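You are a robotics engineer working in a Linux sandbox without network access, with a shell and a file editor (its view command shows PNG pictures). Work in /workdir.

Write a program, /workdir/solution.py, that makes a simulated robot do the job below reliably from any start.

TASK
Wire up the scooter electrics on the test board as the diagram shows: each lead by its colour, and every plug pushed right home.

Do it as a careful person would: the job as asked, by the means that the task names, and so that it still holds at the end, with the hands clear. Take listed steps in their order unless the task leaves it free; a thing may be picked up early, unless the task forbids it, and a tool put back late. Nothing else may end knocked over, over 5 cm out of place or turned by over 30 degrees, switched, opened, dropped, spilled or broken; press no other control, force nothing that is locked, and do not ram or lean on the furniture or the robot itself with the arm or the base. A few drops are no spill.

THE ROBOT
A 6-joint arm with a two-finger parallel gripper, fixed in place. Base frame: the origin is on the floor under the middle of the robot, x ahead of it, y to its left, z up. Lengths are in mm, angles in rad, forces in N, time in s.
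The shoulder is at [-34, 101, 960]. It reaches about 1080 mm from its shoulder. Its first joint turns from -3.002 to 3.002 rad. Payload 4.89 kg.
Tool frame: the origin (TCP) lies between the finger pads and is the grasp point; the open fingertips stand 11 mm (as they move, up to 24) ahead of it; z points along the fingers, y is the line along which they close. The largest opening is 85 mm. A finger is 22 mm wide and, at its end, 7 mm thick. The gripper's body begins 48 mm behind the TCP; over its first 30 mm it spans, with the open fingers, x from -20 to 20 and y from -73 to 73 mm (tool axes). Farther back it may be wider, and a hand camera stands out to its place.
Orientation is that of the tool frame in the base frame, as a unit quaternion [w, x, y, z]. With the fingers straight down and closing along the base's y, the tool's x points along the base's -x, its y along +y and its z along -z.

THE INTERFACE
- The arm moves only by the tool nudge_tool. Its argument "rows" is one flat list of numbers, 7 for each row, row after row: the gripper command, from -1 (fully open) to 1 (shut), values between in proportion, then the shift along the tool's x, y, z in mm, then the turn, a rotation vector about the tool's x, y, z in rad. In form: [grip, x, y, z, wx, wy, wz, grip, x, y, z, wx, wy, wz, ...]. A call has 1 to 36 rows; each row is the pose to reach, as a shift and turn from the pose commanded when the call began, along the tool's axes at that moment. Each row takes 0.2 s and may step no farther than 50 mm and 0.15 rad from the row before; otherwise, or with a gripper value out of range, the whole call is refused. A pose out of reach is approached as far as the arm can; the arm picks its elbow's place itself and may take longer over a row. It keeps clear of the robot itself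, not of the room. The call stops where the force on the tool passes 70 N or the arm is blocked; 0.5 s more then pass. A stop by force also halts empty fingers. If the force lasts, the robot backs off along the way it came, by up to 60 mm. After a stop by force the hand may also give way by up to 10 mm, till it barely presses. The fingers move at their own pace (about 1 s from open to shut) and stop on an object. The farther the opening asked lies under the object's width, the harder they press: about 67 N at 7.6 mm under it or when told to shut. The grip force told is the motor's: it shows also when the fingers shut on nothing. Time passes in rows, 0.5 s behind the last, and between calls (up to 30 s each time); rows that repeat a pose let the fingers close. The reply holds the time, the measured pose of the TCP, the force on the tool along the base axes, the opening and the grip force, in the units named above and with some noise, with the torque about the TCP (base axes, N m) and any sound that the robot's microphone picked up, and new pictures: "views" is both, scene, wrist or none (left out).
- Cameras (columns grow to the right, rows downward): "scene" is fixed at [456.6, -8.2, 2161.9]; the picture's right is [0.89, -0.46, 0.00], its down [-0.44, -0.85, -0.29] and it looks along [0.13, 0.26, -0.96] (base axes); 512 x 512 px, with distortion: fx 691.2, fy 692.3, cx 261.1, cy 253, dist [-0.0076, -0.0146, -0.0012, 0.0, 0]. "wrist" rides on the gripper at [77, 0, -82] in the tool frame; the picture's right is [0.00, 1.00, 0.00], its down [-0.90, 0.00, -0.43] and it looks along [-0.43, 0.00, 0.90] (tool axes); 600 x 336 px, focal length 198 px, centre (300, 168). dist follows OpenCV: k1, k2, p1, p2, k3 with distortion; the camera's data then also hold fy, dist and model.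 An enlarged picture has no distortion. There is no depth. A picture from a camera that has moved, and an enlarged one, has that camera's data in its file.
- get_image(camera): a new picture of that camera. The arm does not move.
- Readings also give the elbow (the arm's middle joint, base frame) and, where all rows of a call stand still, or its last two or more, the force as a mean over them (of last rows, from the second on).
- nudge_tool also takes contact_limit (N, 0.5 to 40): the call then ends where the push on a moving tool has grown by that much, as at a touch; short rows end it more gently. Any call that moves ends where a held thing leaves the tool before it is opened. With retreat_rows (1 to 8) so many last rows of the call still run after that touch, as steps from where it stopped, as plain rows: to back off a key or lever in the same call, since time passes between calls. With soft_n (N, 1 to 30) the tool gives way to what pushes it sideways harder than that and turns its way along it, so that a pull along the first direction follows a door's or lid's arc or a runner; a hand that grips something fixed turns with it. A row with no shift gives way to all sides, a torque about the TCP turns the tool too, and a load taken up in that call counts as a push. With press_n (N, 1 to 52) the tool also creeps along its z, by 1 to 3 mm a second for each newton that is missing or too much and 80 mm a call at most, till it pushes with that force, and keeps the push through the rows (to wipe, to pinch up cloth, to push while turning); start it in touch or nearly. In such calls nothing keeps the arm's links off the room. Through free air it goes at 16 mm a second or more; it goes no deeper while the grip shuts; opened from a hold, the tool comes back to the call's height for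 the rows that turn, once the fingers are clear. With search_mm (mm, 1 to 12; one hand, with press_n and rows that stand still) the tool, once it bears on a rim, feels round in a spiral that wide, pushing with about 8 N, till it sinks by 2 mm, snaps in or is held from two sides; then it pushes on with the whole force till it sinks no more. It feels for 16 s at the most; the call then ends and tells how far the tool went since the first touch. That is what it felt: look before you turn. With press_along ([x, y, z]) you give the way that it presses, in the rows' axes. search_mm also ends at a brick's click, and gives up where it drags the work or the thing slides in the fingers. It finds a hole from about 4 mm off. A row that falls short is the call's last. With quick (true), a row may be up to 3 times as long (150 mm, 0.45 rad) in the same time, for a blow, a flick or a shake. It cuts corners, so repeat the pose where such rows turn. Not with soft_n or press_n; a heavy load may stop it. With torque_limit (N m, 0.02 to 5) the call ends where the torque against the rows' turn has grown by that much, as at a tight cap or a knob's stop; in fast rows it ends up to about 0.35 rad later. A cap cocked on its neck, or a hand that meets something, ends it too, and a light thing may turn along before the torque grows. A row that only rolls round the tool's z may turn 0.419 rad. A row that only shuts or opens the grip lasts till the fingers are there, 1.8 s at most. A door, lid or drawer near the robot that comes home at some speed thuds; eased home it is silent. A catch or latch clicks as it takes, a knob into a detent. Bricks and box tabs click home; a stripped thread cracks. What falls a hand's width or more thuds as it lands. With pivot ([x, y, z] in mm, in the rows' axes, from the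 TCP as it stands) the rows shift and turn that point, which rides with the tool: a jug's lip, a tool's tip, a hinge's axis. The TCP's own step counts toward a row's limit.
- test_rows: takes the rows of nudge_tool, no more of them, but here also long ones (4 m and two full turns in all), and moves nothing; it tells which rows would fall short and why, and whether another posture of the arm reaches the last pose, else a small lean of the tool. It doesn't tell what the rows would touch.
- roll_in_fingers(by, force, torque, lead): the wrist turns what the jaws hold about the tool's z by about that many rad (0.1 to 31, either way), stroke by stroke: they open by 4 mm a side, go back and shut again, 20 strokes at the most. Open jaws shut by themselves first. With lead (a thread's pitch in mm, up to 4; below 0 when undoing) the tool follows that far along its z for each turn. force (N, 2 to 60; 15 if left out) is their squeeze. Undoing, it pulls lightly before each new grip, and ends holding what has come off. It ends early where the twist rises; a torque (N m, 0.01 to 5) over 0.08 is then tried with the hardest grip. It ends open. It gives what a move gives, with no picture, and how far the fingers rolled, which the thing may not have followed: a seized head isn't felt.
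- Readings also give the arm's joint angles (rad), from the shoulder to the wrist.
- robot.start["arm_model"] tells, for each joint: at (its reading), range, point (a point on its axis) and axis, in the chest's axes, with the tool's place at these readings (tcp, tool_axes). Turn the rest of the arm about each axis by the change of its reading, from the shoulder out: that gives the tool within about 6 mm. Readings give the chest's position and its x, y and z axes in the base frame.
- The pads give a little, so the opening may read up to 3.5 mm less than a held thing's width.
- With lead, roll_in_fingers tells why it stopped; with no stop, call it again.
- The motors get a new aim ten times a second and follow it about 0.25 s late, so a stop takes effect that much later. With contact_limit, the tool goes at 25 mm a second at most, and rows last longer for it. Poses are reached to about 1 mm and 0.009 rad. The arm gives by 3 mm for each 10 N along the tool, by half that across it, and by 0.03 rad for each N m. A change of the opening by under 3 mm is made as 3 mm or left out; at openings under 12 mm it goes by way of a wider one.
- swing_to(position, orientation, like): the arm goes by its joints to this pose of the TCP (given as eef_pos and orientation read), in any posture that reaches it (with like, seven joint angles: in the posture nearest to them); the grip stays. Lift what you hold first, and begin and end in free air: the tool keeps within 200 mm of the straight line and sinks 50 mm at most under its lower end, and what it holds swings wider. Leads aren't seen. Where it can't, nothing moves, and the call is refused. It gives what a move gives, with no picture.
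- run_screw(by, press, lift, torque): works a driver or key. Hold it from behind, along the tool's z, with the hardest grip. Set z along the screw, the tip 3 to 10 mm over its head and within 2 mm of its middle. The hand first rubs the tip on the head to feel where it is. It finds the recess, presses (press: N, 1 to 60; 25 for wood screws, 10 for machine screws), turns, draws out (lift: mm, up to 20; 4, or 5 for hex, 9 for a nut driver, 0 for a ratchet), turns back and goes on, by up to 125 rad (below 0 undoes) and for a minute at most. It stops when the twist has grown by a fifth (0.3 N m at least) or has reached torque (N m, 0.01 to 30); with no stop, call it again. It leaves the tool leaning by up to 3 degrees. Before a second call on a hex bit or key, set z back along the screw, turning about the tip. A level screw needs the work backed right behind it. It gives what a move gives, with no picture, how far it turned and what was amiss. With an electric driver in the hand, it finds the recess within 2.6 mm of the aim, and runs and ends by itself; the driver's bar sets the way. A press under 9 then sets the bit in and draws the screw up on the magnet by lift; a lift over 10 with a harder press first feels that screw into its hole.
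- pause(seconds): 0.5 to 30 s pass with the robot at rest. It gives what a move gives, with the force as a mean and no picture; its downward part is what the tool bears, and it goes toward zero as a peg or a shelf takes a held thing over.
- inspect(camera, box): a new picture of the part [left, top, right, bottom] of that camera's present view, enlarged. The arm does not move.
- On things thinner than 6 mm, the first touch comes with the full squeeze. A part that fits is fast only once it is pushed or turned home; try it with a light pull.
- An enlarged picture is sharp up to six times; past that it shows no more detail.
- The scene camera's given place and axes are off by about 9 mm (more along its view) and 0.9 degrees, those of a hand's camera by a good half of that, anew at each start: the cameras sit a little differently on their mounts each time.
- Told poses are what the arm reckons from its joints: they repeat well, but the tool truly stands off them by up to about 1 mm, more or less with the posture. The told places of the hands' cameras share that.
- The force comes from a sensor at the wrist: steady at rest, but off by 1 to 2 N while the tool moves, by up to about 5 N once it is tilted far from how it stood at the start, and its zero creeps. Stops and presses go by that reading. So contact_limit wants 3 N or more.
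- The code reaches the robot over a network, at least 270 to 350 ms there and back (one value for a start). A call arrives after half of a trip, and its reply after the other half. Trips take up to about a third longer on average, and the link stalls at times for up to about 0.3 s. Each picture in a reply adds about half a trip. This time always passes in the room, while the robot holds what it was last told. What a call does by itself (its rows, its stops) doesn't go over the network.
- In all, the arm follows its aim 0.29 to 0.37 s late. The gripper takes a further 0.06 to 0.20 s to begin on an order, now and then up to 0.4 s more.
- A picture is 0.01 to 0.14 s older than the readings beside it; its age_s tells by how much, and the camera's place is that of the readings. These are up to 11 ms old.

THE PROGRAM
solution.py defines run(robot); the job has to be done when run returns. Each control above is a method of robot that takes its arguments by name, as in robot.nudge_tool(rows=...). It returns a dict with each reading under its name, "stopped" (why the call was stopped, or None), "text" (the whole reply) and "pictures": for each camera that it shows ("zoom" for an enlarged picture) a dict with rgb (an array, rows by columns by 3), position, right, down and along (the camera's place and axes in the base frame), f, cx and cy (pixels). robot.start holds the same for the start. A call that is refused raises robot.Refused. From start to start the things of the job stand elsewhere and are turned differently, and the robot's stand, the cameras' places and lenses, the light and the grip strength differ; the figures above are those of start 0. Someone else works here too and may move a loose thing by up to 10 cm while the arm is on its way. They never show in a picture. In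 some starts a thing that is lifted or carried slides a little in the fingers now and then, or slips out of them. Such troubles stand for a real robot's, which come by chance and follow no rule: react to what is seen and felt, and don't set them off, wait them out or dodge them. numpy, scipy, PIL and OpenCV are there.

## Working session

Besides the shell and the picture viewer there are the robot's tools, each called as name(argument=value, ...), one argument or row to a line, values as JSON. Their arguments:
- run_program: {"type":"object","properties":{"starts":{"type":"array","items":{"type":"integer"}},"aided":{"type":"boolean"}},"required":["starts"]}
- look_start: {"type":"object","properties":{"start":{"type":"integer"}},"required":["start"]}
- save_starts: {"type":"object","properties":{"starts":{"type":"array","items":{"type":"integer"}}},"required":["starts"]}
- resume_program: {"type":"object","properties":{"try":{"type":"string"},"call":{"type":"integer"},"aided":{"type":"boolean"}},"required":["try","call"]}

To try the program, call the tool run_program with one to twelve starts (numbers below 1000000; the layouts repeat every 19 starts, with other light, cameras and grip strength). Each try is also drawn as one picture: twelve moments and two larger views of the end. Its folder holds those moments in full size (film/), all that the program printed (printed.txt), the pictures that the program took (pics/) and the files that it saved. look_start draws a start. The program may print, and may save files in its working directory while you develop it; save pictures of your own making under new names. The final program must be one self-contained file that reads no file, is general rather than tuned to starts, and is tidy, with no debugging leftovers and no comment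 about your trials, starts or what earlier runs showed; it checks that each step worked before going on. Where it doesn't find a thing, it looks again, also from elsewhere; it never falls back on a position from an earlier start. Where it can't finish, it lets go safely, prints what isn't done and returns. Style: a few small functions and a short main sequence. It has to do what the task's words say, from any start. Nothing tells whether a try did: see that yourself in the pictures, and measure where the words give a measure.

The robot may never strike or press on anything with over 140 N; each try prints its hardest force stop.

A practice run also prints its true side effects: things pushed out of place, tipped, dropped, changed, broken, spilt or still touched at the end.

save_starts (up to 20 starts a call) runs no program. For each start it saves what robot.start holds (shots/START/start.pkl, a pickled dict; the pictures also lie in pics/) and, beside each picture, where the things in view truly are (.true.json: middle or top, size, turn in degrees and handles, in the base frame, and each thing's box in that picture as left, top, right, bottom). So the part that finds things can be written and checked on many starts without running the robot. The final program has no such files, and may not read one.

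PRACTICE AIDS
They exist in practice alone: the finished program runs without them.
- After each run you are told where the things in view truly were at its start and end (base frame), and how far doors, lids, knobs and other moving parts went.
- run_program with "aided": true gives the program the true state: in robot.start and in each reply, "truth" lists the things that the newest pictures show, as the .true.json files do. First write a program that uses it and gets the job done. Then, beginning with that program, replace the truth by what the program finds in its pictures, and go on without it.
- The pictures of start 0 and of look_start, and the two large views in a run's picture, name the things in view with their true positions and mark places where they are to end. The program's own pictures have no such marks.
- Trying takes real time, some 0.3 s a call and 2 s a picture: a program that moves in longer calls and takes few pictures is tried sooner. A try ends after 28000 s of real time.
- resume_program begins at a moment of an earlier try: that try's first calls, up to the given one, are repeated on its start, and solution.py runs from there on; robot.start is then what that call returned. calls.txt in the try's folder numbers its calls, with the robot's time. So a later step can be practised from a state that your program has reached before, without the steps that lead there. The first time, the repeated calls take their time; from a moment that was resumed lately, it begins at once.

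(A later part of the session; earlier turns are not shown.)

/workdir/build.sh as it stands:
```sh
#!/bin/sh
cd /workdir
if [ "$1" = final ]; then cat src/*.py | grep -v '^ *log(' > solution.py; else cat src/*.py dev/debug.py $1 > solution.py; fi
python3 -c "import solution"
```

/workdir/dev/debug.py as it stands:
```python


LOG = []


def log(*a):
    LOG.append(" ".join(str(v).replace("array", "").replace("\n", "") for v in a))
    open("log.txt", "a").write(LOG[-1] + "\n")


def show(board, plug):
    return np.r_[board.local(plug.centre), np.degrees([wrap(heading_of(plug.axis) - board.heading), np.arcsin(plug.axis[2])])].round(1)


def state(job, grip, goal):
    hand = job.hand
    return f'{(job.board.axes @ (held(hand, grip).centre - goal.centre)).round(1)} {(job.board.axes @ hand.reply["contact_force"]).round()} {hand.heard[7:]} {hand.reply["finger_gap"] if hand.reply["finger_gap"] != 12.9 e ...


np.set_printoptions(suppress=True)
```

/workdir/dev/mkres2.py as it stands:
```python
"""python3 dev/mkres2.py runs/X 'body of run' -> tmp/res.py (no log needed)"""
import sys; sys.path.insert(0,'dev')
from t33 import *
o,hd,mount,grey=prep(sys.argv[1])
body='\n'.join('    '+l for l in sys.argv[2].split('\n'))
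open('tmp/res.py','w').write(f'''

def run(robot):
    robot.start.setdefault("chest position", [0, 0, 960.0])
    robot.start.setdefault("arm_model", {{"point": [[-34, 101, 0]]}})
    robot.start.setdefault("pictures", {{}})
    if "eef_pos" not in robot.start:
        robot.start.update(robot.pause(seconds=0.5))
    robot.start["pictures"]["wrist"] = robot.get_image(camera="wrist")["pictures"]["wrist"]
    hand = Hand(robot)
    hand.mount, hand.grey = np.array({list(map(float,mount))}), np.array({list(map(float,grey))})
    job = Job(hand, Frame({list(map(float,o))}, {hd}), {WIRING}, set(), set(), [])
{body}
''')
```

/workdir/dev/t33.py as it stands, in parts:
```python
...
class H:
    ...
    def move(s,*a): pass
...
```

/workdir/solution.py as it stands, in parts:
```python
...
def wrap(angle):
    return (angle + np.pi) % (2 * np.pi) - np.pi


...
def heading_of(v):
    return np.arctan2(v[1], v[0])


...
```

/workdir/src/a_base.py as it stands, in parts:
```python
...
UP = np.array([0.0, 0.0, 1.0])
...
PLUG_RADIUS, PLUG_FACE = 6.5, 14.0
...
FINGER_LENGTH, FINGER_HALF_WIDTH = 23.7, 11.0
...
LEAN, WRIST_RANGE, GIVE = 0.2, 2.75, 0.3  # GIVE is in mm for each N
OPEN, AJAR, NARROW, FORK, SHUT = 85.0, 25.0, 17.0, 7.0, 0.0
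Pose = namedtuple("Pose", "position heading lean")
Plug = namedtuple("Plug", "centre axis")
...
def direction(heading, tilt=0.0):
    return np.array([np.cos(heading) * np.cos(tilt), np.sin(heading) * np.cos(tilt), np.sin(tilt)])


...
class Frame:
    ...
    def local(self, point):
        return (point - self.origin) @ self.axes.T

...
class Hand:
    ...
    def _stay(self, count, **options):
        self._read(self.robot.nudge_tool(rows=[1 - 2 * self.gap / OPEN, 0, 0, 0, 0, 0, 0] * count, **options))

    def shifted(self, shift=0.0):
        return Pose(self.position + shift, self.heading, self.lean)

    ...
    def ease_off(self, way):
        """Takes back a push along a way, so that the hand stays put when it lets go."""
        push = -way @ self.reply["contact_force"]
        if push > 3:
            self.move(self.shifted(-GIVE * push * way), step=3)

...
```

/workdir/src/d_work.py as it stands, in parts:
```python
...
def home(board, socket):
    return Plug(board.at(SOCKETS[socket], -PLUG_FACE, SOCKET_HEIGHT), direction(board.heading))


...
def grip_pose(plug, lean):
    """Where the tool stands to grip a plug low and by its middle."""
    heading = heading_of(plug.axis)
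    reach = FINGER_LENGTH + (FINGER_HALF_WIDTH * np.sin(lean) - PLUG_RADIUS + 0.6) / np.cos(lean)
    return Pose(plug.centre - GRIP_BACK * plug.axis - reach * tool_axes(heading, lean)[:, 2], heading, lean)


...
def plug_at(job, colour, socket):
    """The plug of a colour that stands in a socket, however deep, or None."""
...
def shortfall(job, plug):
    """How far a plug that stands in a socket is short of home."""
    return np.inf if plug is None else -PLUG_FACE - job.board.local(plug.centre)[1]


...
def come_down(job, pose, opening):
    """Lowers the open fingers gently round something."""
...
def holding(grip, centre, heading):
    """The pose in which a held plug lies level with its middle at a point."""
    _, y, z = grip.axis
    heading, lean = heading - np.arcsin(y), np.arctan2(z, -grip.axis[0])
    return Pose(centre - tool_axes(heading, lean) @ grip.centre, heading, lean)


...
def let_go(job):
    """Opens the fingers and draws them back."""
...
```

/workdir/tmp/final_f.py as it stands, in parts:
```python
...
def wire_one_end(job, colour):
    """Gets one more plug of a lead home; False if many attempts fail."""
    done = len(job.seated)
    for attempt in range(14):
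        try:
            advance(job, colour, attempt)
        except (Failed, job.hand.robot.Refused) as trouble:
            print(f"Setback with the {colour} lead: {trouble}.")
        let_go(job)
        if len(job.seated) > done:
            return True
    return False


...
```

resume_program(
  try="060_start829308",
  call=89,
  aided=true,
)

```text
start 829308: the program ran to its end; ended at 243 s after 26 calls; force stops 0; side effects: none; picture: runs/062_start829308/film.png
truly, at the start (base frame, mm): yellow lead middle [295.0, 447.0, 743.0]; yellow plug middle [340.0, 534.0, 746.0], turned -48.0 degrees; yellow plug middle [388.0, 480.0, 746.0], turned -48.0 degrees; red lead middle [371.0, 279.0, 743.0]; red plug middle [384.0, 377.0, 746.0], turned -29.0 degrees; red plug middle [447.0, 341.0, 746.0], turned -29.0 degrees; white lead middle [478.0, 175.0, 743.0]; white plug middle [524.0, 262.0, 746.0], turned -49.0 degrees; white plug middle [571.0, 208.0, 746.0], turned -49.0 degrees; purple lead middle [606.0, 149.0, 743.0]; purple plug middle [648.0, 238.0, 746.0], turned -47.0 degrees; purple plug middle [698.0, 186.0, 746.0], turned -47.0 degrees; blue lead middle [696.0, -7.0, 743.0]; blue plug middle [707.0, 90.0, 746.0], turned -28.0 degrees; blue plug middle [771.0, 57.0, 746.0], turned -28.0 degrees; green lead middle [776.0, -67.0, 743.0]
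truly, at the end (base frame, mm): yellow lead middle [295.0, 447.0, 743.0]; yellow plug middle [340.0, 534.0, 746.0], turned -48.0 degrees; yellow plug middle [388.0, 480.0, 746.0], turned -48.0 degrees; red lead middle [580.0, 257.0, 765.0]; red plug middle [571.0, 380.0, 781.0], turned -44.0 degrees; red plug middle [702.0, 242.0, 780.0], turned -43.0 degrees; white lead middle [477.0, 173.0, 743.0]; white plug middle [519.0, 263.0, 747.0], turned -43.0 degrees; white plug middle [571.0, 208.0, 747.0], turned -50.0 degrees; purple lead middle [604.0, 152.0, 743.0]; purple plug middle [648.0, 238.0, 747.0], turned -47.0 degrees; purple plug middle [698.0, 186.0, 747.0], turned -49.0 degrees; blue lead middle [696.0, -7.0, 743.0]; blue plug middle [771.0, 57.0, 746.0], turned -28.0 degrees; green lead middle [776.0, -67.0, 743.0]; green plug middle [805.0, 28.0, 746.0], turned -39.0 degrees
'yaw': -45.0, 'tilt': 94, 'foot_top_z': [771.0, 790.0]}
   [428.25 -21.59  59.36] push 0.2 gap 12.7 71.2 stopped in row 10: the force on the tool changed by as much as was asked; the commanded pose now lies on the row's line, as far along as the tool got []
   [428.32 -20.67  59.36] push 3.2 gap 12.7 70.6 stopped in row 10: the force on the tool changed by as much as was asked; the commanded pose now lies on the row's line, as far along as the tool got []
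   [428.18 -20.81  59.16] push -2.9 gap 12.7 71.3 None []
   [428.53 -16.78  58.86] push 45.3 gap 12.7 70.7 None []
   [428.25 -17.06  58.16] push 3.1 gap 12.7 71.0 None []
False
{'name': 'red plug', 'centre': array([427.69, -18.33,  39.66]), 'size': [13.0, 13.0, 48.0], 'yaw': -44.0, 'tilt': 96, 'foot_top_z': [770.0, 790.0]}
   [428.25 -17.06  58.16] push -0.6 gap 25.1 0.1 None []
   [427.9  -41.88 139.66] push -1.3 gap 25.1 0.1 None []
   [429.17  25.15 193.26] push 0.0 gap 25.1 0.1 None []
short 4.270035262420581
{'name': 'red plug', 'centre': array([238.18, -14.1 ,  40.66]), 'size': [13.0, 13.0, 48.0], 'yaw': -44.0, 'tilt': 92, 'foot_top_z': [774.0, 789.0]}
{'name': 'red plug', 'centre': array([427.69, -18.33,  39.66]), 'size': [13.0, 13.0, 48.0], 'yaw': -44.0, 'tilt': 96, 'foot_top_z': [770.0, 790.0]}
   [430.23 -49.87 106.86] push -0.3 gap 25.1 0.1 None []
   [429.53 -50.15  60.46] push -0.2 gap 25.1 0.1 None []
   [429.38 -50.15  60.86] push 0.0 gap 6.5 0.4 None []
   [429.03 -48.24  61.06] push 2.7 gap 6.8 1.3 stopped in row 9: the force on the tool changed by as much as was asked; the commanded pose now lies on the row's line, as far along as the tool got []
   [429.17 -47.25  60.96] push 4.7 gap 7.6 3.8 stopped in row 12: the force on the tool changed by as much as was asked; the commanded pose now lies on the row's line, as far along as the tool got []
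   [428.96 -47.75  60.76] push 1.7 gap 6.8 1.5 None []
   [429.38 -45.77  58.76] push 57.0 gap 8.1 5.6 None []
   [429.1  -47.18  58.56] push 8.2 gap 7.6 5.5 None []
   [429.24 -47.61  59.46] push 0.3 gap 24.8 0.2 None []
   [429.1  -58.36 143.06] push -0.4 gap 24.8 0.0 None []
   [429.81  25.79 193.96] push 0.2 gap 24.8 0.0 None []
short 4.849195326683311
{'name': 'red plug', 'centre': array([238.18, -14.1 ,  40.66]), 'size': [13.0, 13.0, 48.0], 'yaw': -44.0, 'tilt': 92, 'foot_top_z': [774.0, 789.0]}
{'name': 'red plug', 'centre': array([428.39, -19.04,  39.66]), 'size': [13.0, 13.0, 48.0], 'yaw': -43.0, 'tilt': 96, 'foot_top_z': [770.0, 790.0]}
```

```bash
cd /workdir && cat > tmp/pre.txt <<'E'
read = hand._read
def loud(reply):
    read(reply)
    print("  ", np.round(job.board.local(hand.position), 1), "lean", round(hand.lean, 3), "F", np.round(job.board.axes @ reply["contact_force"], 1), "gap", reply["finger_gap"], str(reply["stopped"])[:18], [l for l in reply["text"].splitlines() if l.startswith("heard")])
hand._read = loud
def truth():
    r = robot.get_image(camera="wrist")
    print([(np.round(job.board.local(np.array(t["centre"], float)), 1).tolist(), t["yaw"], t["tilt"]) for t in r["truth"] if "red plug" in str(t.get("name"))])
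E
python3 dev/mkres2.py runs/060_start829308 "$(cat tmp/pre.txt)
plug = plug_at(job, 'red', 6); print('short', shortfall(job, plug)); truth()
push_shoulder(job, plug, 6)
plug = plug_at(job, 'red', 6); print('short', shortfall(job, plug)); truth()
push_shoulder(job, plug, 6)
plug = plug_at(job, 'red', 6); print('short', shortfall(job, plug)); truth()
plug = plug_at(job, 'red', 3); print('short 3', shortfall(job, plug))" && ./build.sh tmp/res.py
```

```text
(no output)
```

resume_program(
  try="060_start829308",
  call=96,
  aided=true,
)

```text
start 829308: the program ran to its end; ended at 269 s after 32 calls; force stops 0; side effects: none; picture: runs/063_start829308/film.png
truly, at the start (base frame, mm): yellow lead middle [295.0, 447.0, 743.0]; yellow plug middle [340.0, 534.0, 746.0], turned -48.0 degrees; yellow plug middle [388.0, 480.0, 746.0], turned -48.0 degrees; red lead middle [371.0, 279.0, 743.0]; red plug middle [384.0, 377.0, 746.0], turned -29.0 degrees; red plug middle [447.0, 341.0, 746.0], turned -29.0 degrees; white lead middle [478.0, 175.0, 743.0]; white plug middle [524.0, 262.0, 746.0], turned -49.0 degrees; white plug middle [571.0, 208.0, 746.0], turned -49.0 degrees; purple lead middle [606.0, 149.0, 743.0]; purple plug middle [648.0, 238.0, 746.0], turned -47.0 degrees; purple plug middle [698.0, 186.0, 746.0], turned -47.0 degrees; blue lead middle [696.0, -7.0, 743.0]; blue plug middle [707.0, 90.0, 746.0], turned -28.0 degrees; blue plug middle [771.0, 57.0, 746.0], turned -28.0 degrees; green lead middle [776.0, -67.0, 743.0]
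truly, at the end (base frame, mm): yellow lead middle [295.0, 447.0, 743.0]; yellow plug middle [340.0, 534.0, 746.0], turned -48.0 degrees; yellow plug middle [388.0, 480.0, 746.0], turned -48.0 degrees; red lead middle [583.0, 258.0, 766.0]; red plug middle [571.0, 380.0, 781.0], turned -44.0 degrees; red plug middle [705.0, 245.0, 781.0], turned -43.0 degrees; white lead middle [477.0, 173.0, 743.0]; white plug middle [571.0, 208.0, 747.0], turned -50.0 degrees; purple lead middle [604.0, 152.0, 743.0]; purple plug middle [648.0, 238.0, 747.0], turned -47.0 degrees; purple plug middle [698.0, 186.0, 747.0], turned -49.0 degrees; blue lead middle [696.0, -7.0, 743.0]; blue plug middle [707.0, 90.0, 746.0], turned -28.0 degrees; blue plug middle [771.0, 57.0, 746.0], turned -28.0 degrees; green lead middle [776.0, -67.0, 743.0]; green plug middle [805.0, 28.0, 746.0], turned -39.0 degrees
   [430.   24.7 192.9] lean 0.097 F [ 0.4 -0.1 -0.4] gap 25.1 None []
short 1.0155851793129038
[([238.2, -14.1, 40.7], -44.0, 92), ([428.4, -14.8, 40.7], -45.0, 93)]
   [430.4 -46.6 106.3] lean 0.199 F [-0.6  0.2  0. ] gap 25.1 None []
   [429.8 -46.2  61.4] lean 0.2 F [-0.6  0.6  0.2] gap 25.1 None []
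   [429.6 -46.3  61.5] lean 0.2 F [-2.1 -0.1  0.3] gap 6.8 None []
   [429.6 -45.3  62. ] lean 0.181 F [-1.5 -2.5  0.6] gap 7.3 stopped in row 9:  []
   [429.2 -43.9  61.8] lean 0.153 F [-0.5 -4.7  2.4] gap 8.1 stopped in row 11: []
   [429.2 -44.4  61.7] lean 0.161 F [-1.1 -2.7  1.1] gap 7.6 None []
   [429.7 -42.7  61.4] lean 0.115 F [ -4.2 -49.    9. ] gap 8.1 None []
   [429.2 -43.7  61.3] lean 0.153 F [-2.6 -8.6  2.8] gap 8.1 None []
   [429.2 -44.3  61.8] lean 0.153 F [ 0.1  0.4 -0.2] gap 24.8 None []
   [429.5 -55.2 144.6] lean 0.16 F [-0.7  0.1 -0.4] gap 24.8 None []
   [429.9  25.2 193.7] lean 0.097 F [ 0.1 -0.4  0.3] gap 24.8 None []
short 0.6206049147738515
[([238.2, -14.1, 40.7], -44.0, 92), ([428.4, -14.8, 40.7], -43.0, 94)]
   [430.3 -46.  105.3] lean 0.207 F [-0.8  0.6 -0.3] gap 24.8 None []
   [430.4 -45.4  61.9] lean 0.194 F [-0.4  0.2 -0.1] gap 24.8 None []
   [430.3 -45.6  62.1] lean 0.194 F [-1.3 -0.1  0.1] gap 8.1 None []
   [429.1 -43.9  61.4] lean 0.181 F [-1.2 -2.2 -0.6] gap 10.0 stopped in row 9:  []
   [429.6 -44.   61.6] lean 0.157 F [-0.6 -4.7  3. ] gap 7.6 stopped in row 10: []
   [429.4 -44.4  61.5] lean 0.164 F [-1.1 -2.5  1.8] gap 7.3 None []
   [429.9 -42.6  61.7] lean 0.115 F [ -3.4 -52.5  11. ] gap 8.1 None []
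   [429.5 -43.7  61.4] lean 0.159 F [-2.4 -6.2  2.9] gap 8.1 None []
   [429.4 -44.2  61.8] lean 0.159 F [-0.6  0.2 -0.3] gap 24.8 None []
   [429.2 -55.5 144. ] lean 0.162 F [-0.2  0.6 -0.8] gap 24.8 None []
   [430.8  25.2 193.9] lean 0.094 F [ 0.  -0.6 -0.4] gap 24.8 None []
short 0.485152523391001
[([238.2, -14.1, 40.7], -44.0, 92), ([428.4, -14.8, 40.7], -43.0, 94)]
   [239.2  25.6 193.2] lean 0.106 F [-0.2  0.1  0.1] gap 24.8 None []
short 3 0.056189151443950536
```

```bash
cd /workdir && cat > tmp/body1.txt <<'E'
hand.gap = 0
way = direction(job.board.heading)
hand._stay(2); truth()
for force in (20, 28, 40, 52):
    print("force", force)
    hand.move(hand.shifted((7 + GIVE * force + 1) * way), step=1.5, limit=force if force <= 40 else None); truth()
    hand.ease_off(way)
    if "snap" in hand.heard: break
truth()
E
python3 dev/mkres2.py runs/060_start829308 "$(cat tmp/pre.txt tmp/body1.txt)" && ./build.sh tmp/res.py
```

```text
(no output)
```

resume_program(
  try="060_start829308",
  call=40,
  aided=true,
)

```text
start 829308: the program ran to its end; ended at 99 s after 13 calls; force stops 0; side effects: wi red lead b is still touched; picture: runs/064_start829308/film.png
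truly, at the start (base frame, mm): yellow lead middle [295.0, 447.0, 743.0]; yellow plug middle [340.0, 534.0, 746.0], turned -48.0 degrees; yellow plug middle [388.0, 480.0, 746.0], turned -48.0 degrees; red lead middle [371.0, 279.0, 743.0]; red plug middle [384.0, 377.0, 746.0], turned -29.0 degrees; red plug middle [447.0, 341.0, 746.0], turned -29.0 degrees; white lead middle [478.0, 175.0, 743.0]; white plug middle [524.0, 262.0, 746.0], turned -49.0 degrees; white plug middle [571.0, 208.0, 746.0], turned -49.0 degrees; purple lead middle [606.0, 149.0, 743.0]; purple plug middle [648.0, 238.0, 746.0], turned -47.0 degrees; purple plug middle [698.0, 186.0, 746.0], turned -47.0 degrees; blue lead middle [696.0, -7.0, 743.0]; blue plug middle [707.0, 90.0, 746.0], turned -28.0 degrees; blue plug middle [771.0, 57.0, 746.0], turned -28.0 degrees; green lead middle [776.0, -67.0, 743.0]
truly, at the end (base frame, mm): yellow lead middle [295.0, 447.0, 743.0]; yellow plug middle [340.0, 534.0, 746.0], turned -48.0 degrees; yellow plug middle [388.0, 480.0, 746.0], turned -48.0 degrees; red lead middle [572.0, 201.0, 754.0]; red plug middle [459.0, 291.0, 747.0], turned 36.0 degrees; red plug middle [703.0, 243.0, 779.0], turned -45.0 degrees; white lead middle [478.0, 175.0, 743.0]; white plug middle [525.0, 262.0, 747.0], turned -49.0 degrees; purple lead middle [606.0, 149.0, 743.0]; purple plug middle [648.0, 238.0, 746.0], turned -47.0 degrees; purple plug middle [698.0, 186.0, 746.0], turned -47.0 degrees; blue lead middle [696.0, -7.0, 743.0]; blue plug middle [707.0, 90.0, 746.0], turned -28.0 degrees; blue plug middle [771.0, 57.0, 746.0], turned -28.0 degrees; green lead middle [776.0, -67.0, 743.0]; green plug middle [805.0, 28.0, 746.0], turned -39.0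 degrees
   [428.4 -28.4  61.8] lean 0.211 F [ -0.6 -10.2   1.2] gap 12.7 None []
[([428.4, -21.9, 41.7], -45.0, 91)]
force 20
   [428.6 -25.3  62.1] lean 0.202 F [-1.3 -1.3 -1.2] gap 12.7 stopped in row 8:  []
[([427.7, -18.3, 41.7], -45.0, 90)]
force 28
   [428.5 -25.2  62.2] lean 0.198 F [ 0.  -3.  -0.9] gap 12.7 stopped in row 8:  []
[([427.7, -18.3, 41.7], -45.0, 90)]
force 40
   [428.6 -22.6  61.9] lean 0.18 F [-0.6 -0.4  1.6] gap 12.7 stopped in row 12: []
[([427.7, -18.3, 39.7], -45.0, 94)]
force 52
   [428.5 -13.7  62.7] lean 0.135 F [ -4.  -47.3  12.9] gap 12.7 None []
[([428.4, -17.6, 39.7], -45.0, 96)]
   [428.5 -14.3  62.2] lean 0.172 F [-1.2 -4.7  4.6] gap 12.7 None []
[([428.4, -17.6, 38.7], -45.0, 98)]
```

```bash
cd /workdir && ./build.sh final && cmp solution.py tmp/final_f.py && echo restored; for b in 030 032 036 047 048 060; do for r in runs/${b}_*; do n=$(grep -c -E "snap|did not go|pushed home" $r/printed.txt); [ $n -gt 0 ] && echo "$r $n: $(grep -E 'snap|did not go|pushed home' $r/printed.txt | sed 's/Setback with the//' | tr '\n' '|' | cut -c1-220)"; done; done
```

```text
restored
runs/030_start300031 1:  red lead: the plug was not heard to snap in.|
runs/030_start400013 1:  purple lead: the plug was not heard to snap in.|
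runs/032_start55591 1:  purple lead: the pin did not go in.|
runs/036_start567911 4:  green lead: the plug was not heard to snap in.| green lead: the plug was not heard to snap in.| green lead: the plug was not heard to snap in.| green lead: the plug was not heard to snap in.|
runs/060_start829308 1:  red lead: the plug did not snap in while it was held.|
runs/060_start858405 2:  red lead: the plug did not snap in while it was held.| red lead: the plug did not snap in while it was held.|
```

```bash
cd /workdir && cat > tmp/body2.txt <<'E'
way = direction(job.board.heading); goal = home(job.board, 6)
plug = plug_at(job, 'red', 6); print('short', shortfall(job, plug), np.round(job.board.local(plug.centre), 1), plug.axis[2]); truth()
neck = Plug(plug.centre - (PLUG_FACE + FINGER_HALF_WIDTH) * plug.axis, plug.axis)
come_down(job, grip_pose(neck, LEAN), AJAR)
hand.grip(SHUT); truth()
grip = Plug((plug.centre - hand.position) @ hand.axes, plug.axis @ hand.axes)
hand.move(holding(grip, goal.centre - shortfall(job, plug) * way, job.board.heading), step=1.5); truth()
end = hand.position @ way + shortfall(job, plug) + 2
for force in (28, 40, 52):
    print("force", force)
    hand.move(hand.shifted((max(end - hand.position @ way, 0) + GIVE * force + 1) * way), step=1.5, limit=force if force <= 40 else None); truth()
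    hand.ease_off(way)
let_go(job)
plug = plug_at(job, 'red', 6); print('short', shortfall(job, plug)); truth()
E
python3 dev/mkres2.py runs/060_start829308 "$(cat tmp/pre.txt tmp/body2.txt)" && ./build.sh tmp/res.py
```

```text
(no output)
```

resume_program(
  try="060_start829308",
  call=47,
  aided=true,
)

```text
start 829308: the program ran to its end; ended at 132 s after 24 calls; force stops 0; side effects: none; picture: runs/065_start829308/film.png
truly, at the start (base frame, mm): yellow lead middle [295.0, 447.0, 743.0]; yellow plug middle [340.0, 534.0, 746.0], turned -48.0 degrees; yellow plug middle [388.0, 480.0, 746.0], turned -48.0 degrees; red lead middle [371.0, 279.0, 743.0]; red plug middle [384.0, 377.0, 746.0], turned -29.0 degrees; red plug middle [447.0, 341.0, 746.0], turned -29.0 degrees; white lead middle [478.0, 175.0, 743.0]; white plug middle [524.0, 262.0, 746.0], turned -49.0 degrees; white plug middle [571.0, 208.0, 746.0], turned -49.0 degrees; purple lead middle [606.0, 149.0, 743.0]; purple plug middle [648.0, 238.0, 746.0], turned -47.0 degrees; purple plug middle [698.0, 186.0, 746.0], turned -47.0 degrees; blue lead middle [696.0, -7.0, 743.0]; blue plug middle [707.0, 90.0, 746.0], turned -28.0 degrees; blue plug middle [771.0, 57.0, 746.0], turned -28.0 degrees; green lead middle [776.0, -67.0, 743.0]
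truly, at the end (base frame, mm): yellow lead middle [295.0, 447.0, 743.0]; yellow plug middle [340.0, 534.0, 746.0], turned -48.0 degrees; yellow plug middle [388.0, 480.0, 746.0], turned -48.0 degrees; red lead middle [573.0, 199.0, 755.0]; red plug middle [461.0, 290.0, 747.0], turned 37.0 degrees; red plug middle [702.0, 242.0, 780.0], turned -44.0 degrees; white lead middle [478.0, 175.0, 743.0]; white plug middle [525.0, 262.0, 747.0], turned -49.0 degrees; white plug middle [571.0, 208.0, 747.0], turned -49.0 degrees; purple lead middle [606.0, 149.0, 743.0]; purple plug middle [648.0, 238.0, 746.0], turned -47.0 degrees; purple plug middle [698.0, 186.0, 746.0], turned -47.0 degrees; blue lead middle [696.0, -7.0, 743.0]; blue plug middle [771.0, 57.0, 746.0], turned -28.0 degrees; green lead middle [776.0, -67.0, 743.0]; green plug middle [805.0, 28.0, 746.0], turned -39.0 degrees
   [429.7  24.5 193.8] lean 0.1 F [-0.3  0.1 -0.4] gap 25.1 None []
short 4.251069052082727 [429.9 -18.3  41.9] 0.03422269531847448
[([222.6, -156.9, 6.7], 36.0, 87), ([428.4, -17.6, 39.7], -45.0, 95)]
   [430.4 -49.4 105.3] lean 0.203 F [-0.8  0.1  0.4] gap 25.1 None []
   [429.9 -49.   60.6] lean 0.2 F [-0.4 -0.  -0.1] gap 25.1 None []
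   [429.7 -49.8  62.2] lean 0.2 F [-1.8 -2.5  3.3] gap 0.0 None []
[([223.3, -156.2, 6.7], 36.0, 87), ([429.1, -18.3, 38.7], -43.0, 97)]
   [430.2 -49.1  62.7] lean 0.164 F [-1.  -0.   2.1] gap 0.0 stopped in row 1:  []
[([223.3, -156.2, 6.7], 36.0, 87), ([429.1, -18.3, 38.7], -43.0, 97)]
force 28
   [430.6 -48.   63.2] lean 0.145 F [-0.4 -4.2  0.7] gap 0.0 stopped in row 9:  []
[([223.3, -156.2, 6.7], 36.0, 87), ([429.1, -18.3, 38.7], -43.0, 98)]
   [430.4 -48.7  63. ] lean 0.162 F [-0.4 -1.1  1.3] gap 0.0 None []
force 40
   [430.7 -47.2  63.6] lean 0.118 F [-1.  -3.8  3.1] gap 0.0 stopped in row 12: []
[([223.3, -156.2, 6.7], 36.0, 87), ([429.1, -18.3, 38.7], -43.0, 98)]
   [430.7 -47.8  63.1] lean 0.121 F [-0.4 -1.1  1.5] gap 0.0 None []
force 52
   [431.2 -45.3  58.7] lean 0.06 F [ -0.4 -59.    3.6] gap 0.0 None []
[([223.3, -154.8, 6.7], 36.0, 87), ([429.1, -18.3, 35.7], -42.0, 106)]
   [430.5 -46.5  60.4] lean 0.113 F [-1.2 -9.8  0.1] gap 0.0 None []
   [430.6 -46.5  61.1] lean 0.113 F [-0.6  0.5 -0.4] gap 24.8 None []
   [430.6 -53.8 145.5] lean 0.121 F [-0.9  0.1 -0.5] gap 24.8 None []
   [429.1  24.9 194.1] lean 0.1 F [-0.5  0.1 -0.6] gap 24.8 None []
short 5.431690772174491
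[([224.0, -155.5, 6.7], 37.0, 87), ([428.4, -19.0, 39.7], -44.0, 96)]
```

```bash
cd /workdir && cat > tmp/body3.txt <<'E'
way = direction(job.board.heading); goal = home(job.board, 6)
plug = plug_at(job, 'red', 6); print('short', shortfall(job, plug)); truth()
neck = Plug(plug.centre - (PLUG_FACE + FINGER_HALF_WIDTH) * way, way)
come_down(job, grip_pose(neck, LEAN), AJAR)
hand.grip(FORK)
hand.move(hand.shifted(8 * way), step=1.5, limit=5); truth()
a = hand.position.copy()
hand.move(Pose(a + 2 * way, hand.heading, LEAN), Pose(a + 5 * way + 4 * UP, hand.heading, LEAN), step=1.5); truth()
hand.ease_off(way); truth()
hand.move(Pose(a + 5 * way + 4 * UP, hand.heading, LEAN), Pose(a + 21 * way + 4 * UP, hand.heading, LEAN), step=1.5); truth()
hand.ease_off(way)
let_go(job)
plug = plug_at(job, 'red', 6); print('short', shortfall(job, plug)); truth()
E
python3 dev/mkres2.py runs/060_start829308 "$(cat tmp/pre.txt tmp/body3.txt)" && ./build.sh tmp/res.py
```

```text
(no output)
```

resume_program(
  try="060_start829308",
  call=47,
  aided=true,
)

```text
start 829308: the program ran to its end; ended at 124 s after 21 calls; force stops 0; side effects: none; picture: runs/066_start829308/film.png
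truly, at the start (base frame, mm): yellow lead middle [295.0, 447.0, 743.0]; yellow plug middle [340.0, 534.0, 746.0], turned -48.0 degrees; yellow plug middle [388.0, 480.0, 746.0], turned -48.0 degrees; red lead middle [371.0, 279.0, 743.0]; red plug middle [384.0, 377.0, 746.0], turned -29.0 degrees; red plug middle [447.0, 341.0, 746.0], turned -29.0 degrees; white lead middle [478.0, 175.0, 743.0]; white plug middle [524.0, 262.0, 746.0], turned -49.0 degrees; white plug middle [571.0, 208.0, 746.0], turned -49.0 degrees; purple lead middle [606.0, 149.0, 743.0]; purple plug middle [648.0, 238.0, 746.0], turned -47.0 degrees; purple plug middle [698.0, 186.0, 746.0], turned -47.0 degrees; blue lead middle [696.0, -7.0, 743.0]; blue plug middle [707.0, 90.0, 746.0], turned -28.0 degrees; blue plug middle [771.0, 57.0, 746.0], turned -28.0 degrees; green lead middle [776.0, -67.0, 743.0]
truly, at the end (base frame, mm): yellow lead middle [295.0, 447.0, 743.0]; yellow plug middle [340.0, 534.0, 746.0], turned -48.0 degrees; yellow plug middle [388.0, 480.0, 746.0], turned -48.0 degrees; red lead middle [573.0, 200.0, 756.0]; red plug middle [460.0, 290.0, 747.0], turned 36.0 degrees; red plug middle [703.0, 242.0, 780.0], turned -43.0 degrees; white lead middle [478.0, 175.0, 743.0]; white plug middle [525.0, 262.0, 747.0], turned -49.0 degrees; white plug middle [571.0, 207.0, 746.0], turned -49.0 degrees; purple lead middle [606.0, 149.0, 743.0]; purple plug middle [648.0, 238.0, 746.0], turned -47.0 degrees; purple plug middle [698.0, 186.0, 746.0], turned -47.0 degrees; blue lead middle [696.0, -7.0, 743.0]; blue plug middle [771.0, 57.0, 746.0], turned -28.0 degrees; green lead middle [776.0, -67.0, 743.0]; green plug middle [805.0, 28.0, 746.0], turned -39.0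 degrees
   [429.7  24.5 193.8] lean 0.1 F [-0.3  0.1 -0.4] gap 25.1 None []
short 4.24479039303861
[([222.6, -156.9, 6.7], 36.0, 87), ([428.4, -17.6, 39.7], -45.0, 95)]
   [430.1 -49.3 106.5] lean 0.204 F [-0.1  0.6 -0.2] gap 25.1 None []
   [430.5 -49.7  61.2] lean 0.2 F [-0.4  0.1 -0.1] gap 25.1 None []
   [430.  -49.8  61.5] lean 0.203 F [-2.3 -0.1  0.2] gap 6.8 None []
   [430.2 -49.2  62.1] lean 0.2 F [-1.1 -0.6  0.1] gap 6.8 stopped in row 4:  []
[([222.6, -156.9, 6.7], 36.0, 87), ([428.4, -17.6, 39.7], -44.0, 95)]
   [429.4 -47.3  64. ] lean 0.192 F [-3.  -9.8 -1.2] gap 7.3 None []
[([222.6, -156.9, 6.7], 36.0, 87), ([428.4, -17.6, 39.7], -44.0, 95)]
   [430.2 -46.6  65.9] lean 0.198 F [-1.8  0.5  0.2] gap 6.8 None []
[([223.3, -156.2, 6.7], 36.0, 87), ([428.4, -17.6, 39.7], -44.0, 95)]
   [429.7 -29.7  67.9] lean 0.194 F [-3.4 -4.1  4.1] gap 7.3 None []
[([223.3, -156.2, 6.7], 36.0, 87), ([428.4, -17.6, 39.7], -43.0, 95)]
   [429.7 -29.7  67.8] lean 0.197 F [-1.  -0.1  3.3] gap 7.6 None []
   [429.6 -29.9  68. ] lean 0.197 F [-0.3  0.3 -1. ] gap 24.8 None []
   [429.5 -46.3 149. ] lean 0.2 F [-0.4  0.4 -0.8] gap 24.8 None []
   [430.6  24.7 193.3] lean 0.097 F [-0.2  0.2 -0.8] gap 24.8 None []
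short 4.172018121323678
[([223.3, -156.2, 6.7], 36.0, 87), ([429.1, -18.3, 39.7], -43.0, 95)]
```

```bash
cd /workdir && cat > tmp/body3.txt <<'E'
way = direction(job.board.heading); goal = home(job.board, 6)
plug = plug_at(job, 'red', 6); print('short', shortfall(job, plug)); truth()
neck = Plug(plug.centre - (PLUG_FACE + FINGER_HALF_WIDTH) * way - 6 * UP, way)
come_down(job, grip_pose(neck, LEAN), AJAR)
hand.grip(FORK)
hand.move(hand.shifted(8 * way), step=1.5, limit=5); truth()
a = hand.position.copy()
hand.move(Pose(a + 2 * way, hand.heading, LEAN), Pose(a + 3 * way + 4 * UP, hand.heading, LEAN), step=1.5); truth()
hand.move(hand.shifted(18 * way), step=1.5); truth()
hand.ease_off(way)
let_go(job)
plug = plug_at(job, 'red', 6); print('short', shortfall(job, plug)); truth()
E
python3 dev/mkres2.py runs/060_start829308 "$(cat tmp/pre.txt tmp/body3.txt)" && ./build.sh tmp/res.py
```

```text
(no output)
```

resume_program(
  try="060_start829308",
  call=47,
  aided=true,
)

```text
start 829308: the program ran to its end; ended at 125 s after 19 calls; force stops 0; side effects: none; picture: runs/067_start829308/film.png
truly, at the start (base frame, mm): yellow lead middle [295.0, 447.0, 743.0]; yellow plug middle [340.0, 534.0, 746.0], turned -48.0 degrees; yellow plug middle [388.0, 480.0, 746.0], turned -48.0 degrees; red lead middle [371.0, 279.0, 743.0]; red plug middle [384.0, 377.0, 746.0], turned -29.0 degrees; red plug middle [447.0, 341.0, 746.0], turned -29.0 degrees; white lead middle [478.0, 175.0, 743.0]; white plug middle [524.0, 262.0, 746.0], turned -49.0 degrees; white plug middle [571.0, 208.0, 746.0], turned -49.0 degrees; purple lead middle [606.0, 149.0, 743.0]; purple plug middle [648.0, 238.0, 746.0], turned -47.0 degrees; purple plug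 middle [698.0, 186.0, 746.0], turned -47.0 degrees; blue lead middle [696.0, -7.0, 743.0]; blue plug middle [707.0, 90.0, 746.0], turned -28.0 degrees; blue plug middle [771.0, 57.0, 746.0], turned -28.0 degrees; green lead middle [776.0, -67.0, 743.0]
truly, at the end (base frame, mm): yellow lead middle [295.0, 447.0, 743.0]; yellow plug middle [340.0, 534.0, 746.0], turned -48.0 degrees; yellow plug middle [388.0, 480.0, 746.0], turned -48.0 degrees; red lead middle [576.0, 201.0, 759.0]; red plug middle [461.0, 289.0, 747.0], turned 39.0 degrees; red plug middle [706.0, 245.0, 782.0], turned -43.0 degrees; white lead middle [478.0, 175.0, 743.0]; white plug middle [525.0, 262.0, 747.0], turned -49.0 degrees; white plug middle [571.0, 207.0, 746.0], turned -49.0 degrees; purple lead middle [606.0, 149.0, 743.0]; purple plug middle [648.0, 238.0, 746.0], turned -47.0 degrees; purple plug middle [698.0, 186.0, 746.0], turned -47.0 degrees; blue lead middle [696.0, -7.0, 743.0]; blue plug middle [771.0, 57.0, 746.0], turned -28.0 degrees; green lead middle [776.0, -67.0, 743.0]; green plug middle [805.0, 28.0, 746.0], turned -39.0 degrees
   [429.7  24.5 193.8] lean 0.1 F [-0.3  0.1 -0.4] gap 25.1 None []
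short 4.24479039303861
[([222.6, -156.9, 6.7], 36.0, 87), ([428.4, -17.6, 39.7], -45.0, 95)]
   [430.4 -49.3 100.6] lean 0.2 F [-0.5  0.2  0. ] gap 25.1 None []
   [429.6 -49.2  55.1] lean 0.198 F [-1.1  0.5 -0.4] gap 25.1 None []
   [429.4 -49.3  55.1] lean 0.198 F [-1.6 -0.  -0.1] gap 7.6 None []
   [429.3 -47.8  54.9] lean 0.197 F [-0.6  0.8  0. ] gap 8.1 stopped in row 4:  []
[([223.3, -156.2, 6.7], 36.0, 87), ([428.4, -17.6, 39.7], -44.0, 94)]
   [429.2 -48.2  57.3] lean 0.195 F [ 0.  -9.3 -2.1] gap 8.1 None []
[([222.6, -156.9, 6.7], 37.0, 87), ([428.4, -17.6, 41.7], -44.0, 90)]
   [430.1 -45.6  54.9] lean 0.152 F [ -1.4 -57.8   0.1] gap 9.2 None []
[([223.3, -156.2, 6.7], 37.0, 87), ([429.8, -17.6, 39.7], -42.0, 95)]
   [429.8 -44.6  58. ] lean 0.205 F [-0.6 -1.7 -0.1] gap 7.6 stopped in row 6:  ['heard: snap']
   [429.8 -44.6  58. ] lean 0.205 F [-0.4  0.3 -0.2] gap 25.1 None []
   [428.5 -61.9 141.5] lean 0.204 F [-0.6  0.6 -0.7] gap 25.1 None []
   [430.6  24.9 193.5] lean 0.101 F [-0.6 -0.8 -0.3] gap 25.1 None []
short -0.23945874793780852
[([224.7, -156.2, 6.7], 39.0, 86), ([429.1, -14.1, 41.7], -43.0, 90)]
```

```bash
cd /workdir && cat build.sh && cat > tmp/sag.py <<'E'


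_push_home = push_home
def push_home(hand, way, short):
    ok = _push_home(hand, way, short)
    if ok and hand.gap == SHUT:
        a = hand.shifted(); out = []
        for slope in (0.0, 0.3):
            hand.move(a._replace(position=a.position + 8 * (way + slope * UP)), step=2)
            hand._stay(1) if False else None
            F, d = np.array(hand.reply["contact_force"]), hand.position - a.position
            out += [F @ way, F[2], F @ np.cross(way, UP), d @ way, d[2], hand.lean - a.lean]
            hand.move(a, step=3)
        F = np.array(hand.reply["contact_force"])
        r = hand.position - hand.shoulder
        with open("sag.txt", "a") as f:
            print(*np.round([a.lean, np.hypot(*r[:2]), wrap(heading_of(way) - heading_of(r)), *out, F @ way, F[2]], 3), file=f)
    return ok
E
./build.sh tmp/sag.py && tail -25 solution.py | head -8
```

```text
#!/bin/sh
cd /workdir
if [ "$1" = final ]; then cat src/*.py | grep -v '^ *log(' > solution.py; else cat src/*.py dev/debug.py $1 > solution.py; fi
python3 -c "import solution"

def state(job, grip, goal):
    hand = job.hand
    return f'{(job.board.axes @ (held(hand, grip).centre - goal.centre)).round(1)} {(job.board.axes @ hand.reply["contact_force"]).round()} {hand.heard[7:]} {hand.reply["finger_gap"] if hand.reply["finger_gap"] != 12.9 else ""}'


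np.set_printoptions(suppress=True)
```

run_program(
  starts=[383195,858405,502461],
)

```text
start 383195: the program ran to its end; ended at 771 s after 357 calls; force stops 1, the hardest at 70 N; side effects: none; picture: runs/068_start383195/film.png
truly, at the start (base frame, mm): yellow lead middle [251.0, 320.0, 743.0]; yellow plug middle [332.0, 376.0, 746.0], turned -77.0 degrees; yellow plug middle [349.0, 306.0, 746.0], turned -77.0 degrees; red lead middle [417.0, 230.0, 743.0]; red plug middle [439.0, 326.0, 746.0], turned -35.0 degrees; red plug middle [499.0, 286.0, 746.0], turned -35.0 degrees; white lead middle [502.0, 97.0, 743.0]; white plug middle [552.0, 182.0, 746.0], turned -52.0 degrees; white plug middle [597.0, 125.0, 746.0], turned -52.0 degrees; purple lead middle [608.0, 39.0, 743.0]; purple plug middle [656.0, 125.0, 746.0], turned -51.0 degrees; purple plug middle [702.0, 69.0, 746.0], turned -51.0 degrees; blue lead middle [697.0, -113.0, 743.0]; blue plug middle [726.0, -19.0, 746.0], turned -38.0 degrees; blue plug middle [782.0, -64.0, 746.0], turned -38.0 degrees; green lead middle [788.0, -199.0, 743.0]
truly, at the end (base frame, mm): yellow lead middle [520.0, 253.0, 767.0]; yellow plug middle [504.0, 377.0, 782.0], turned -45.0 degrees; yellow plug middle [642.0, 239.0, 782.0], turned -45.0 degrees; red lead middle [619.0, 152.0, 766.0]; red plug middle [607.0, 274.0, 782.0], turned -45.0 degrees; red plug middle [741.0, 140.0, 782.0], turned -45.0 degrees; white lead middle [427.0, 333.0, 766.0]; white plug middle [437.0, 444.0, 782.0], turned -45.0 degrees; white plug middle [539.0, 341.0, 782.0], turned -45.0 degrees; purple lead middle [842.0, -80.0, 766.0]; purple plug middle [847.0, 34.0, 782.0], turned -45.0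 degrees; purple plug middle [957.0, -76.0, 782.0], turned -45.0 degrees; blue lead middle [689.0, 82.0, 769.0]; blue plug middle [677.0, 204.0, 782.0], turned -45.0 degrees; blue plug middle [812.0, 69.0, 782.0], turned -45.0 degrees; green lead middle [783.0, -14.0, 767.0]
All leads are plugged in.

start 858405: the program ran to its end; ended at 826 s after 375 calls; force stops 0; side effects: none; picture: runs/068_start858405/film.png
truly, at the start (base frame, mm): yellow lead middle [416.0, 409.0, 743.0]; yellow plug middle [430.0, 506.0, 746.0], turned -29.0 degrees; yellow plug middle [492.0, 471.0, 746.0], turned -29.0 degrees; red lead middle [523.0, 375.0, 743.0]; red plug middle [564.0, 465.0, 746.0], turned -46.0 degrees; red plug middle [614.0, 413.0, 746.0], turned -46.0 degrees; white lead middle [611.0, 260.0, 743.0]; white plug middle [659.0, 346.0, 746.0], turned -50.0 degrees; white plug middle [705.0, 291.0, 746.0], turned -50.0 degrees; purple lead middle [715.0, 166.0, 743.0]; purple plug middle [750.0, 258.0, 746.0], turned -42.0 degrees; purple plug middle [803.0, 210.0, 746.0], turned -42.0 degrees; blue lead middle [651.0, 114.0, 742.0]; blue plug middle [724.0, 179.0, 747.0], turned -69.0 degrees; blue plug middle [749.0, 113.0, 746.0], turned -69.0 degrees; green lead middle [874.0, 12.0, 743.0]
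truly, at the end (base frame, mm): yellow lead middle [591.0, 395.0, 768.0]; yellow plug middle [575.0, 518.0, 782.0], turned -45.0 degrees; yellow plug middle [712.0, 380.0, 782.0], turned -45.0 degrees; red lead middle [690.0, 294.0, 765.0]; red plug middle [677.0, 416.0, 782.0], turned -45.0 degrees; red plug middle [811.0, 281.0, 782.0], turned -45.0 degrees; white lead middle [499.0, 474.0, 766.0]; white plug middle [507.0, 585.0, 782.0], turned -45.0 degrees; white plug middle [610.0, 483.0, 782.0], turned -45.0 degrees; purple lead middle [913.0, 62.0, 766.0]; purple plug middle [918.0, 175.0, 782.0], turned -45.0 degrees; purple plug middle [1027.0, 66.0, 782.0], turned -45.0 degrees; blue lead middle [760.0, 224.0, 767.0]; blue plug middle [748.0, 345.0, 782.0], turned -45.0 degrees; blue plug middle [882.0, 211.0, 782.0], turned -45.0 degrees; green lead middle [854.0, 127.0, 766.0]
Setback with the red lead: the plug did not snap in while it was held.
All leads are plugged in.

start 502461: the program ran to its end; ended at 772 s after 357 calls; force stops 0; side effects: none; picture: runs/068_start502461/film.png
truly, at the start (base frame, mm): yellow lead middle [285.0, 536.0, 743.0]; yellow plug middle [378.0, 568.0, 746.0], turned -50.0 degrees; red lead middle [364.0, 319.0, 742.0]; red plug middle [416.0, 403.0, 746.0], turned -54.0 degrees; red plug middle [459.0, 345.0, 746.0], turned -54.0 degrees; white lead middle [473.0, 367.0, 743.0]; white plug middle [522.0, 453.0, 746.0], turned -51.0 degrees; white plug middle [567.0, 397.0, 746.0], turned -51.0 degrees; purple lead middle [543.0, 214.0, 743.0]; purple plug middle [559.0, 311.0, 746.0], turned -31.0 degrees; purple plug middle [621.0, 274.0, 746.0], turned -31.0 degrees; blue lead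 middle [514.0, 158.0, 743.0]; blue plug middle [556.0, 248.0, 747.0], turned -45.0 degrees; blue plug middle [605.0, 195.0, 746.0], turned -46.0 degrees; green lead middle [688.0, 142.0, 743.0]; green plug middle [762.0, 207.0, 746.0], turned -70.0 degrees
truly, at the end (base frame, mm): yellow lead middle [449.0, 465.0, 767.0]; yellow plug middle [433.0, 589.0, 782.0], turned -45.0 degrees; yellow plug middle [571.0, 451.0, 782.0], turned -45.0 degrees; red lead middle [549.0, 364.0, 765.0]; red plug middle [536.0, 486.0, 782.0], turned -45.0 degrees; red plug middle [670.0, 352.0, 782.0], turned -45.0 degrees; white lead middle [358.0, 544.0, 765.0]; white plug middle [366.0, 656.0, 782.0], turned -45.0 degrees; white plug middle [469.0, 553.0, 782.0], turned -45.0 degrees; purple lead middle [772.0, 132.0, 766.0]; purple plug middle [776.0, 246.0, 782.0], turned -45.0 degrees; purple plug middle [886.0, 136.0, 782.0], turned -45.0 degrees; blue lead middle [619.0, 294.0, 767.0]; blue plug middle [607.0, 416.0, 782.0], turned -45.0 degrees; blue plug middle [741.0, 281.0, 782.0], turned -45.0 degrees; green lead middle [712.0, 197.0, 767.0]
All leads are plugged in.
```

```bash
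cd /workdir && ./build.sh final; python3 - <<'E'
import numpy as np,glob
np.set_printoptions(suppress=True,linewidth=170,precision=2)
for r in sorted(glob.glob('runs/068_*')):
    f=glob.glob(r+'/**/sag.txt',recursive=True)[0]; A=np.loadtxt(f); print(r,'lean r ang | Fy Fz Fx dy dz dlean (level) | Fy Fz dz (0.3) | slope0')
    for a in A:
        l,u=a[3:9],a[9:15]
        # vertical offset of the free tool = dz - Fz*c ; slope at which it vanishes
        c=0.25; e0,e1=l[4]-c*l[1],u[4]-c*u[1]
        print(a[:3],l.round(1)[:5],round(l[5],3),u[[0,1,4]].round(1), round(-e0/(e1-e0)*0.3,2))
E
```

```text
runs/068_start383195 lean r ang | Fy Fz Fx dy dz dlean (level) | Fy Fz dz (0.3) | slope0
[  0.18 693.08   0.58] [-24.7   6.6  -2.5   0.3   0.2] -0.013 [-41.3   5.6   0.9] 0.46
[  0.27 603.96   0.32] [-26.    6.2  -2.9   0.2   0.2] -0.01 [-49.7   4.    0.5] 0.48
[  0.19 646.16   0.47] [-25.9   6.6  -1.4   0.3   0.2] -0.011 [-45.4   2.7   0.1] 0.5
[  0.18 753.33   0.7 ] [-24.5   4.9  -5.4   0.    0.3] -0.006 [-45.3   4.2   0.4] 1.01
[  0.18 627.3    0.4 ] [-26.2   7.6  -1.   -0.1   0.4] -0.01 [-45.5   5.8   0.3] 1.29
[  0.19 575.93   0.08] [-24.8   8.3   0.4   0.4   0.4] -0.009 [-42.1   7.2   0.3] 2.87
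[  0.19 720.51   0.64] [-24.2   6.2  -3.1   0.2   0.1] -0.005 [-44.5   5.5   0.3] 1.16
[  0.23 842.84   0.81] [-29.8   1.9  -4.2   0.6   0.5] -0.018 [-46.6  -0.7   0.2] -0.02
[  0.19 783.77   0.75] [-23.3   5.6  -4.2   0.3   0.4] -0.01 [-39.3   4.4   0.3] 1.5
[  0.18 897.7    0.87] [-20.3   6.1  -7.8   0.2  -0.1] -0.008 [-39.1   2.2  -0.1] 0.5
[  0.13 586.73   0.17] [-25.5   7.8  -0.8   0.1   0.2] -0.009 [-45.1   5.4   0. ] 1.31
[  0.18 577.2   -0.08] [-25.    8.3   0.6   0.3   0.3] -0.012 [-43.7   5.8   0.2] 1.01
runs/068_start502461 lean r ang | Fy Fz Fx dy dz dlean (level) | Fy Fz dz (0.3) | slope0
[  0.15 702.13   0.26] [-26.7   6.7  -1.2   0.4   0.1] -0.017 [-41.9   4.7   0.4] 0.59
[  0.22 674.55  -0.01] [-23.8   7.1   1.5   0.4   0.2] -0.018 [-43.5   4.8   0. ] 1.26
[  0.23 680.55   0.14] [-24.5   0.9   0.4   0.5   0.5] -0.018 [-45.9   0.5   0.7] -0.28
[  0.18 733.42   0.4 ] [-27.9   5.3  -2.7   0.2   0. ] -0.011 [-45.4   2.8  -0.2] 0.94
[  0.18 677.62   0.06] [-25.1   7.1   1.5   0.4   0.2] -0.017 [-45.5   6.3   0.3] 1.57
[  0.19 691.74  -0.22] [-20.1   6.    1.3   0.3   0.2] -0.011 [-41.    6.8   0.2] -1.95
[  0.19 713.97   0.33] [-23.4   6.1  -3.6   0.3   0.2] -0.012 [-45.2   5.3   0.3] 1.32
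[  0.16 792.14   0.55] [-24.2   6.1  -4.4   0.2   0.2] -0.01 [-43.5   5.1   0.1] 2.65
[  0.16 753.46   0.46] [-23.3   6.   -3.8   0.2   0.2] -0.008 [-44.4   6.    0.4] 1.95
[  0.18 834.53   0.62] [-26.8   4.9  -6.    0.2   0.1] -0.009 [-44.6   3.9   0.1] 1.35
[  0.2  682.61  -0.15] [-24.3   4.2   1.8   0.4   0.3] -0.012 [-44.5   3.6   0.5] 0.64
[  0.19 719.08  -0.35] [-22.5   6.8   3.2   0.4   0.3] -0.02 [-41.9   7.1   0.2] -2.4
runs/068_start858405 lean r ang | Fy Fz Fx dy dz dlean (level) | Fy Fz dz (0.3) | slope0
[  0.26 737.78   0.19] [-23.5   4.4  -0.4   0.3   0.3] -0.014 [-47.2   3.7   0.4] 0.87
[  0.23 764.83   0.32] [-23.6   2.3  -0.7   0.4   0.4] -0.019 [-46.7   1.6   0.5] 0.19
[  0.23 843.95   0.54] [-23.1   3.7  -4.    0.3   0.2] -0.012 [-44.8   1.6   0.5] 0.26
[  0.19 751.89   0.26] [-26.    6.3  -1.4   0.2   0.3] -0.014 [-45.8   5.9   0.3] 3.83
[  0.2  724.86  -0.  ] [-24.3   6.4   1.1   0.3   0.3] -0.013 [-44.3   6.2   0. ] -1.56
[  0.22 821.43   0.48] [-26.7   4.   -4.6   0.3   0.4] -0.015 [-43.4   3.6   1. ] 0.26
[  0.21 917.85   0.66] [-22.1   2.8  -5.7   0.4   0.4] -0.018 [-41.    2.7   0.6] 0.4
[  0.22 870.5    0.59] [-23.5   2.5  -3.4   0.4   0.3] -0.018 [-45.6   1.5   0.4] 0.28
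[  0.41 962.8    0.72] [-21.    1.7  -2.2   0.3   0.3] -0.012 [-41.2  -0.6   0.2] 0.08
[  0.19 728.63   0.07] [-25.7   6.8  -0.8   0.2   0.3] -0.014 [-45.    7.6  -0.1] -0.7
[  0.2  732.37  -0.13] [-23.5   7.1   2.6   0.4   0.4] -0.02 [-43.2   7.2   0.2] -1.83
```

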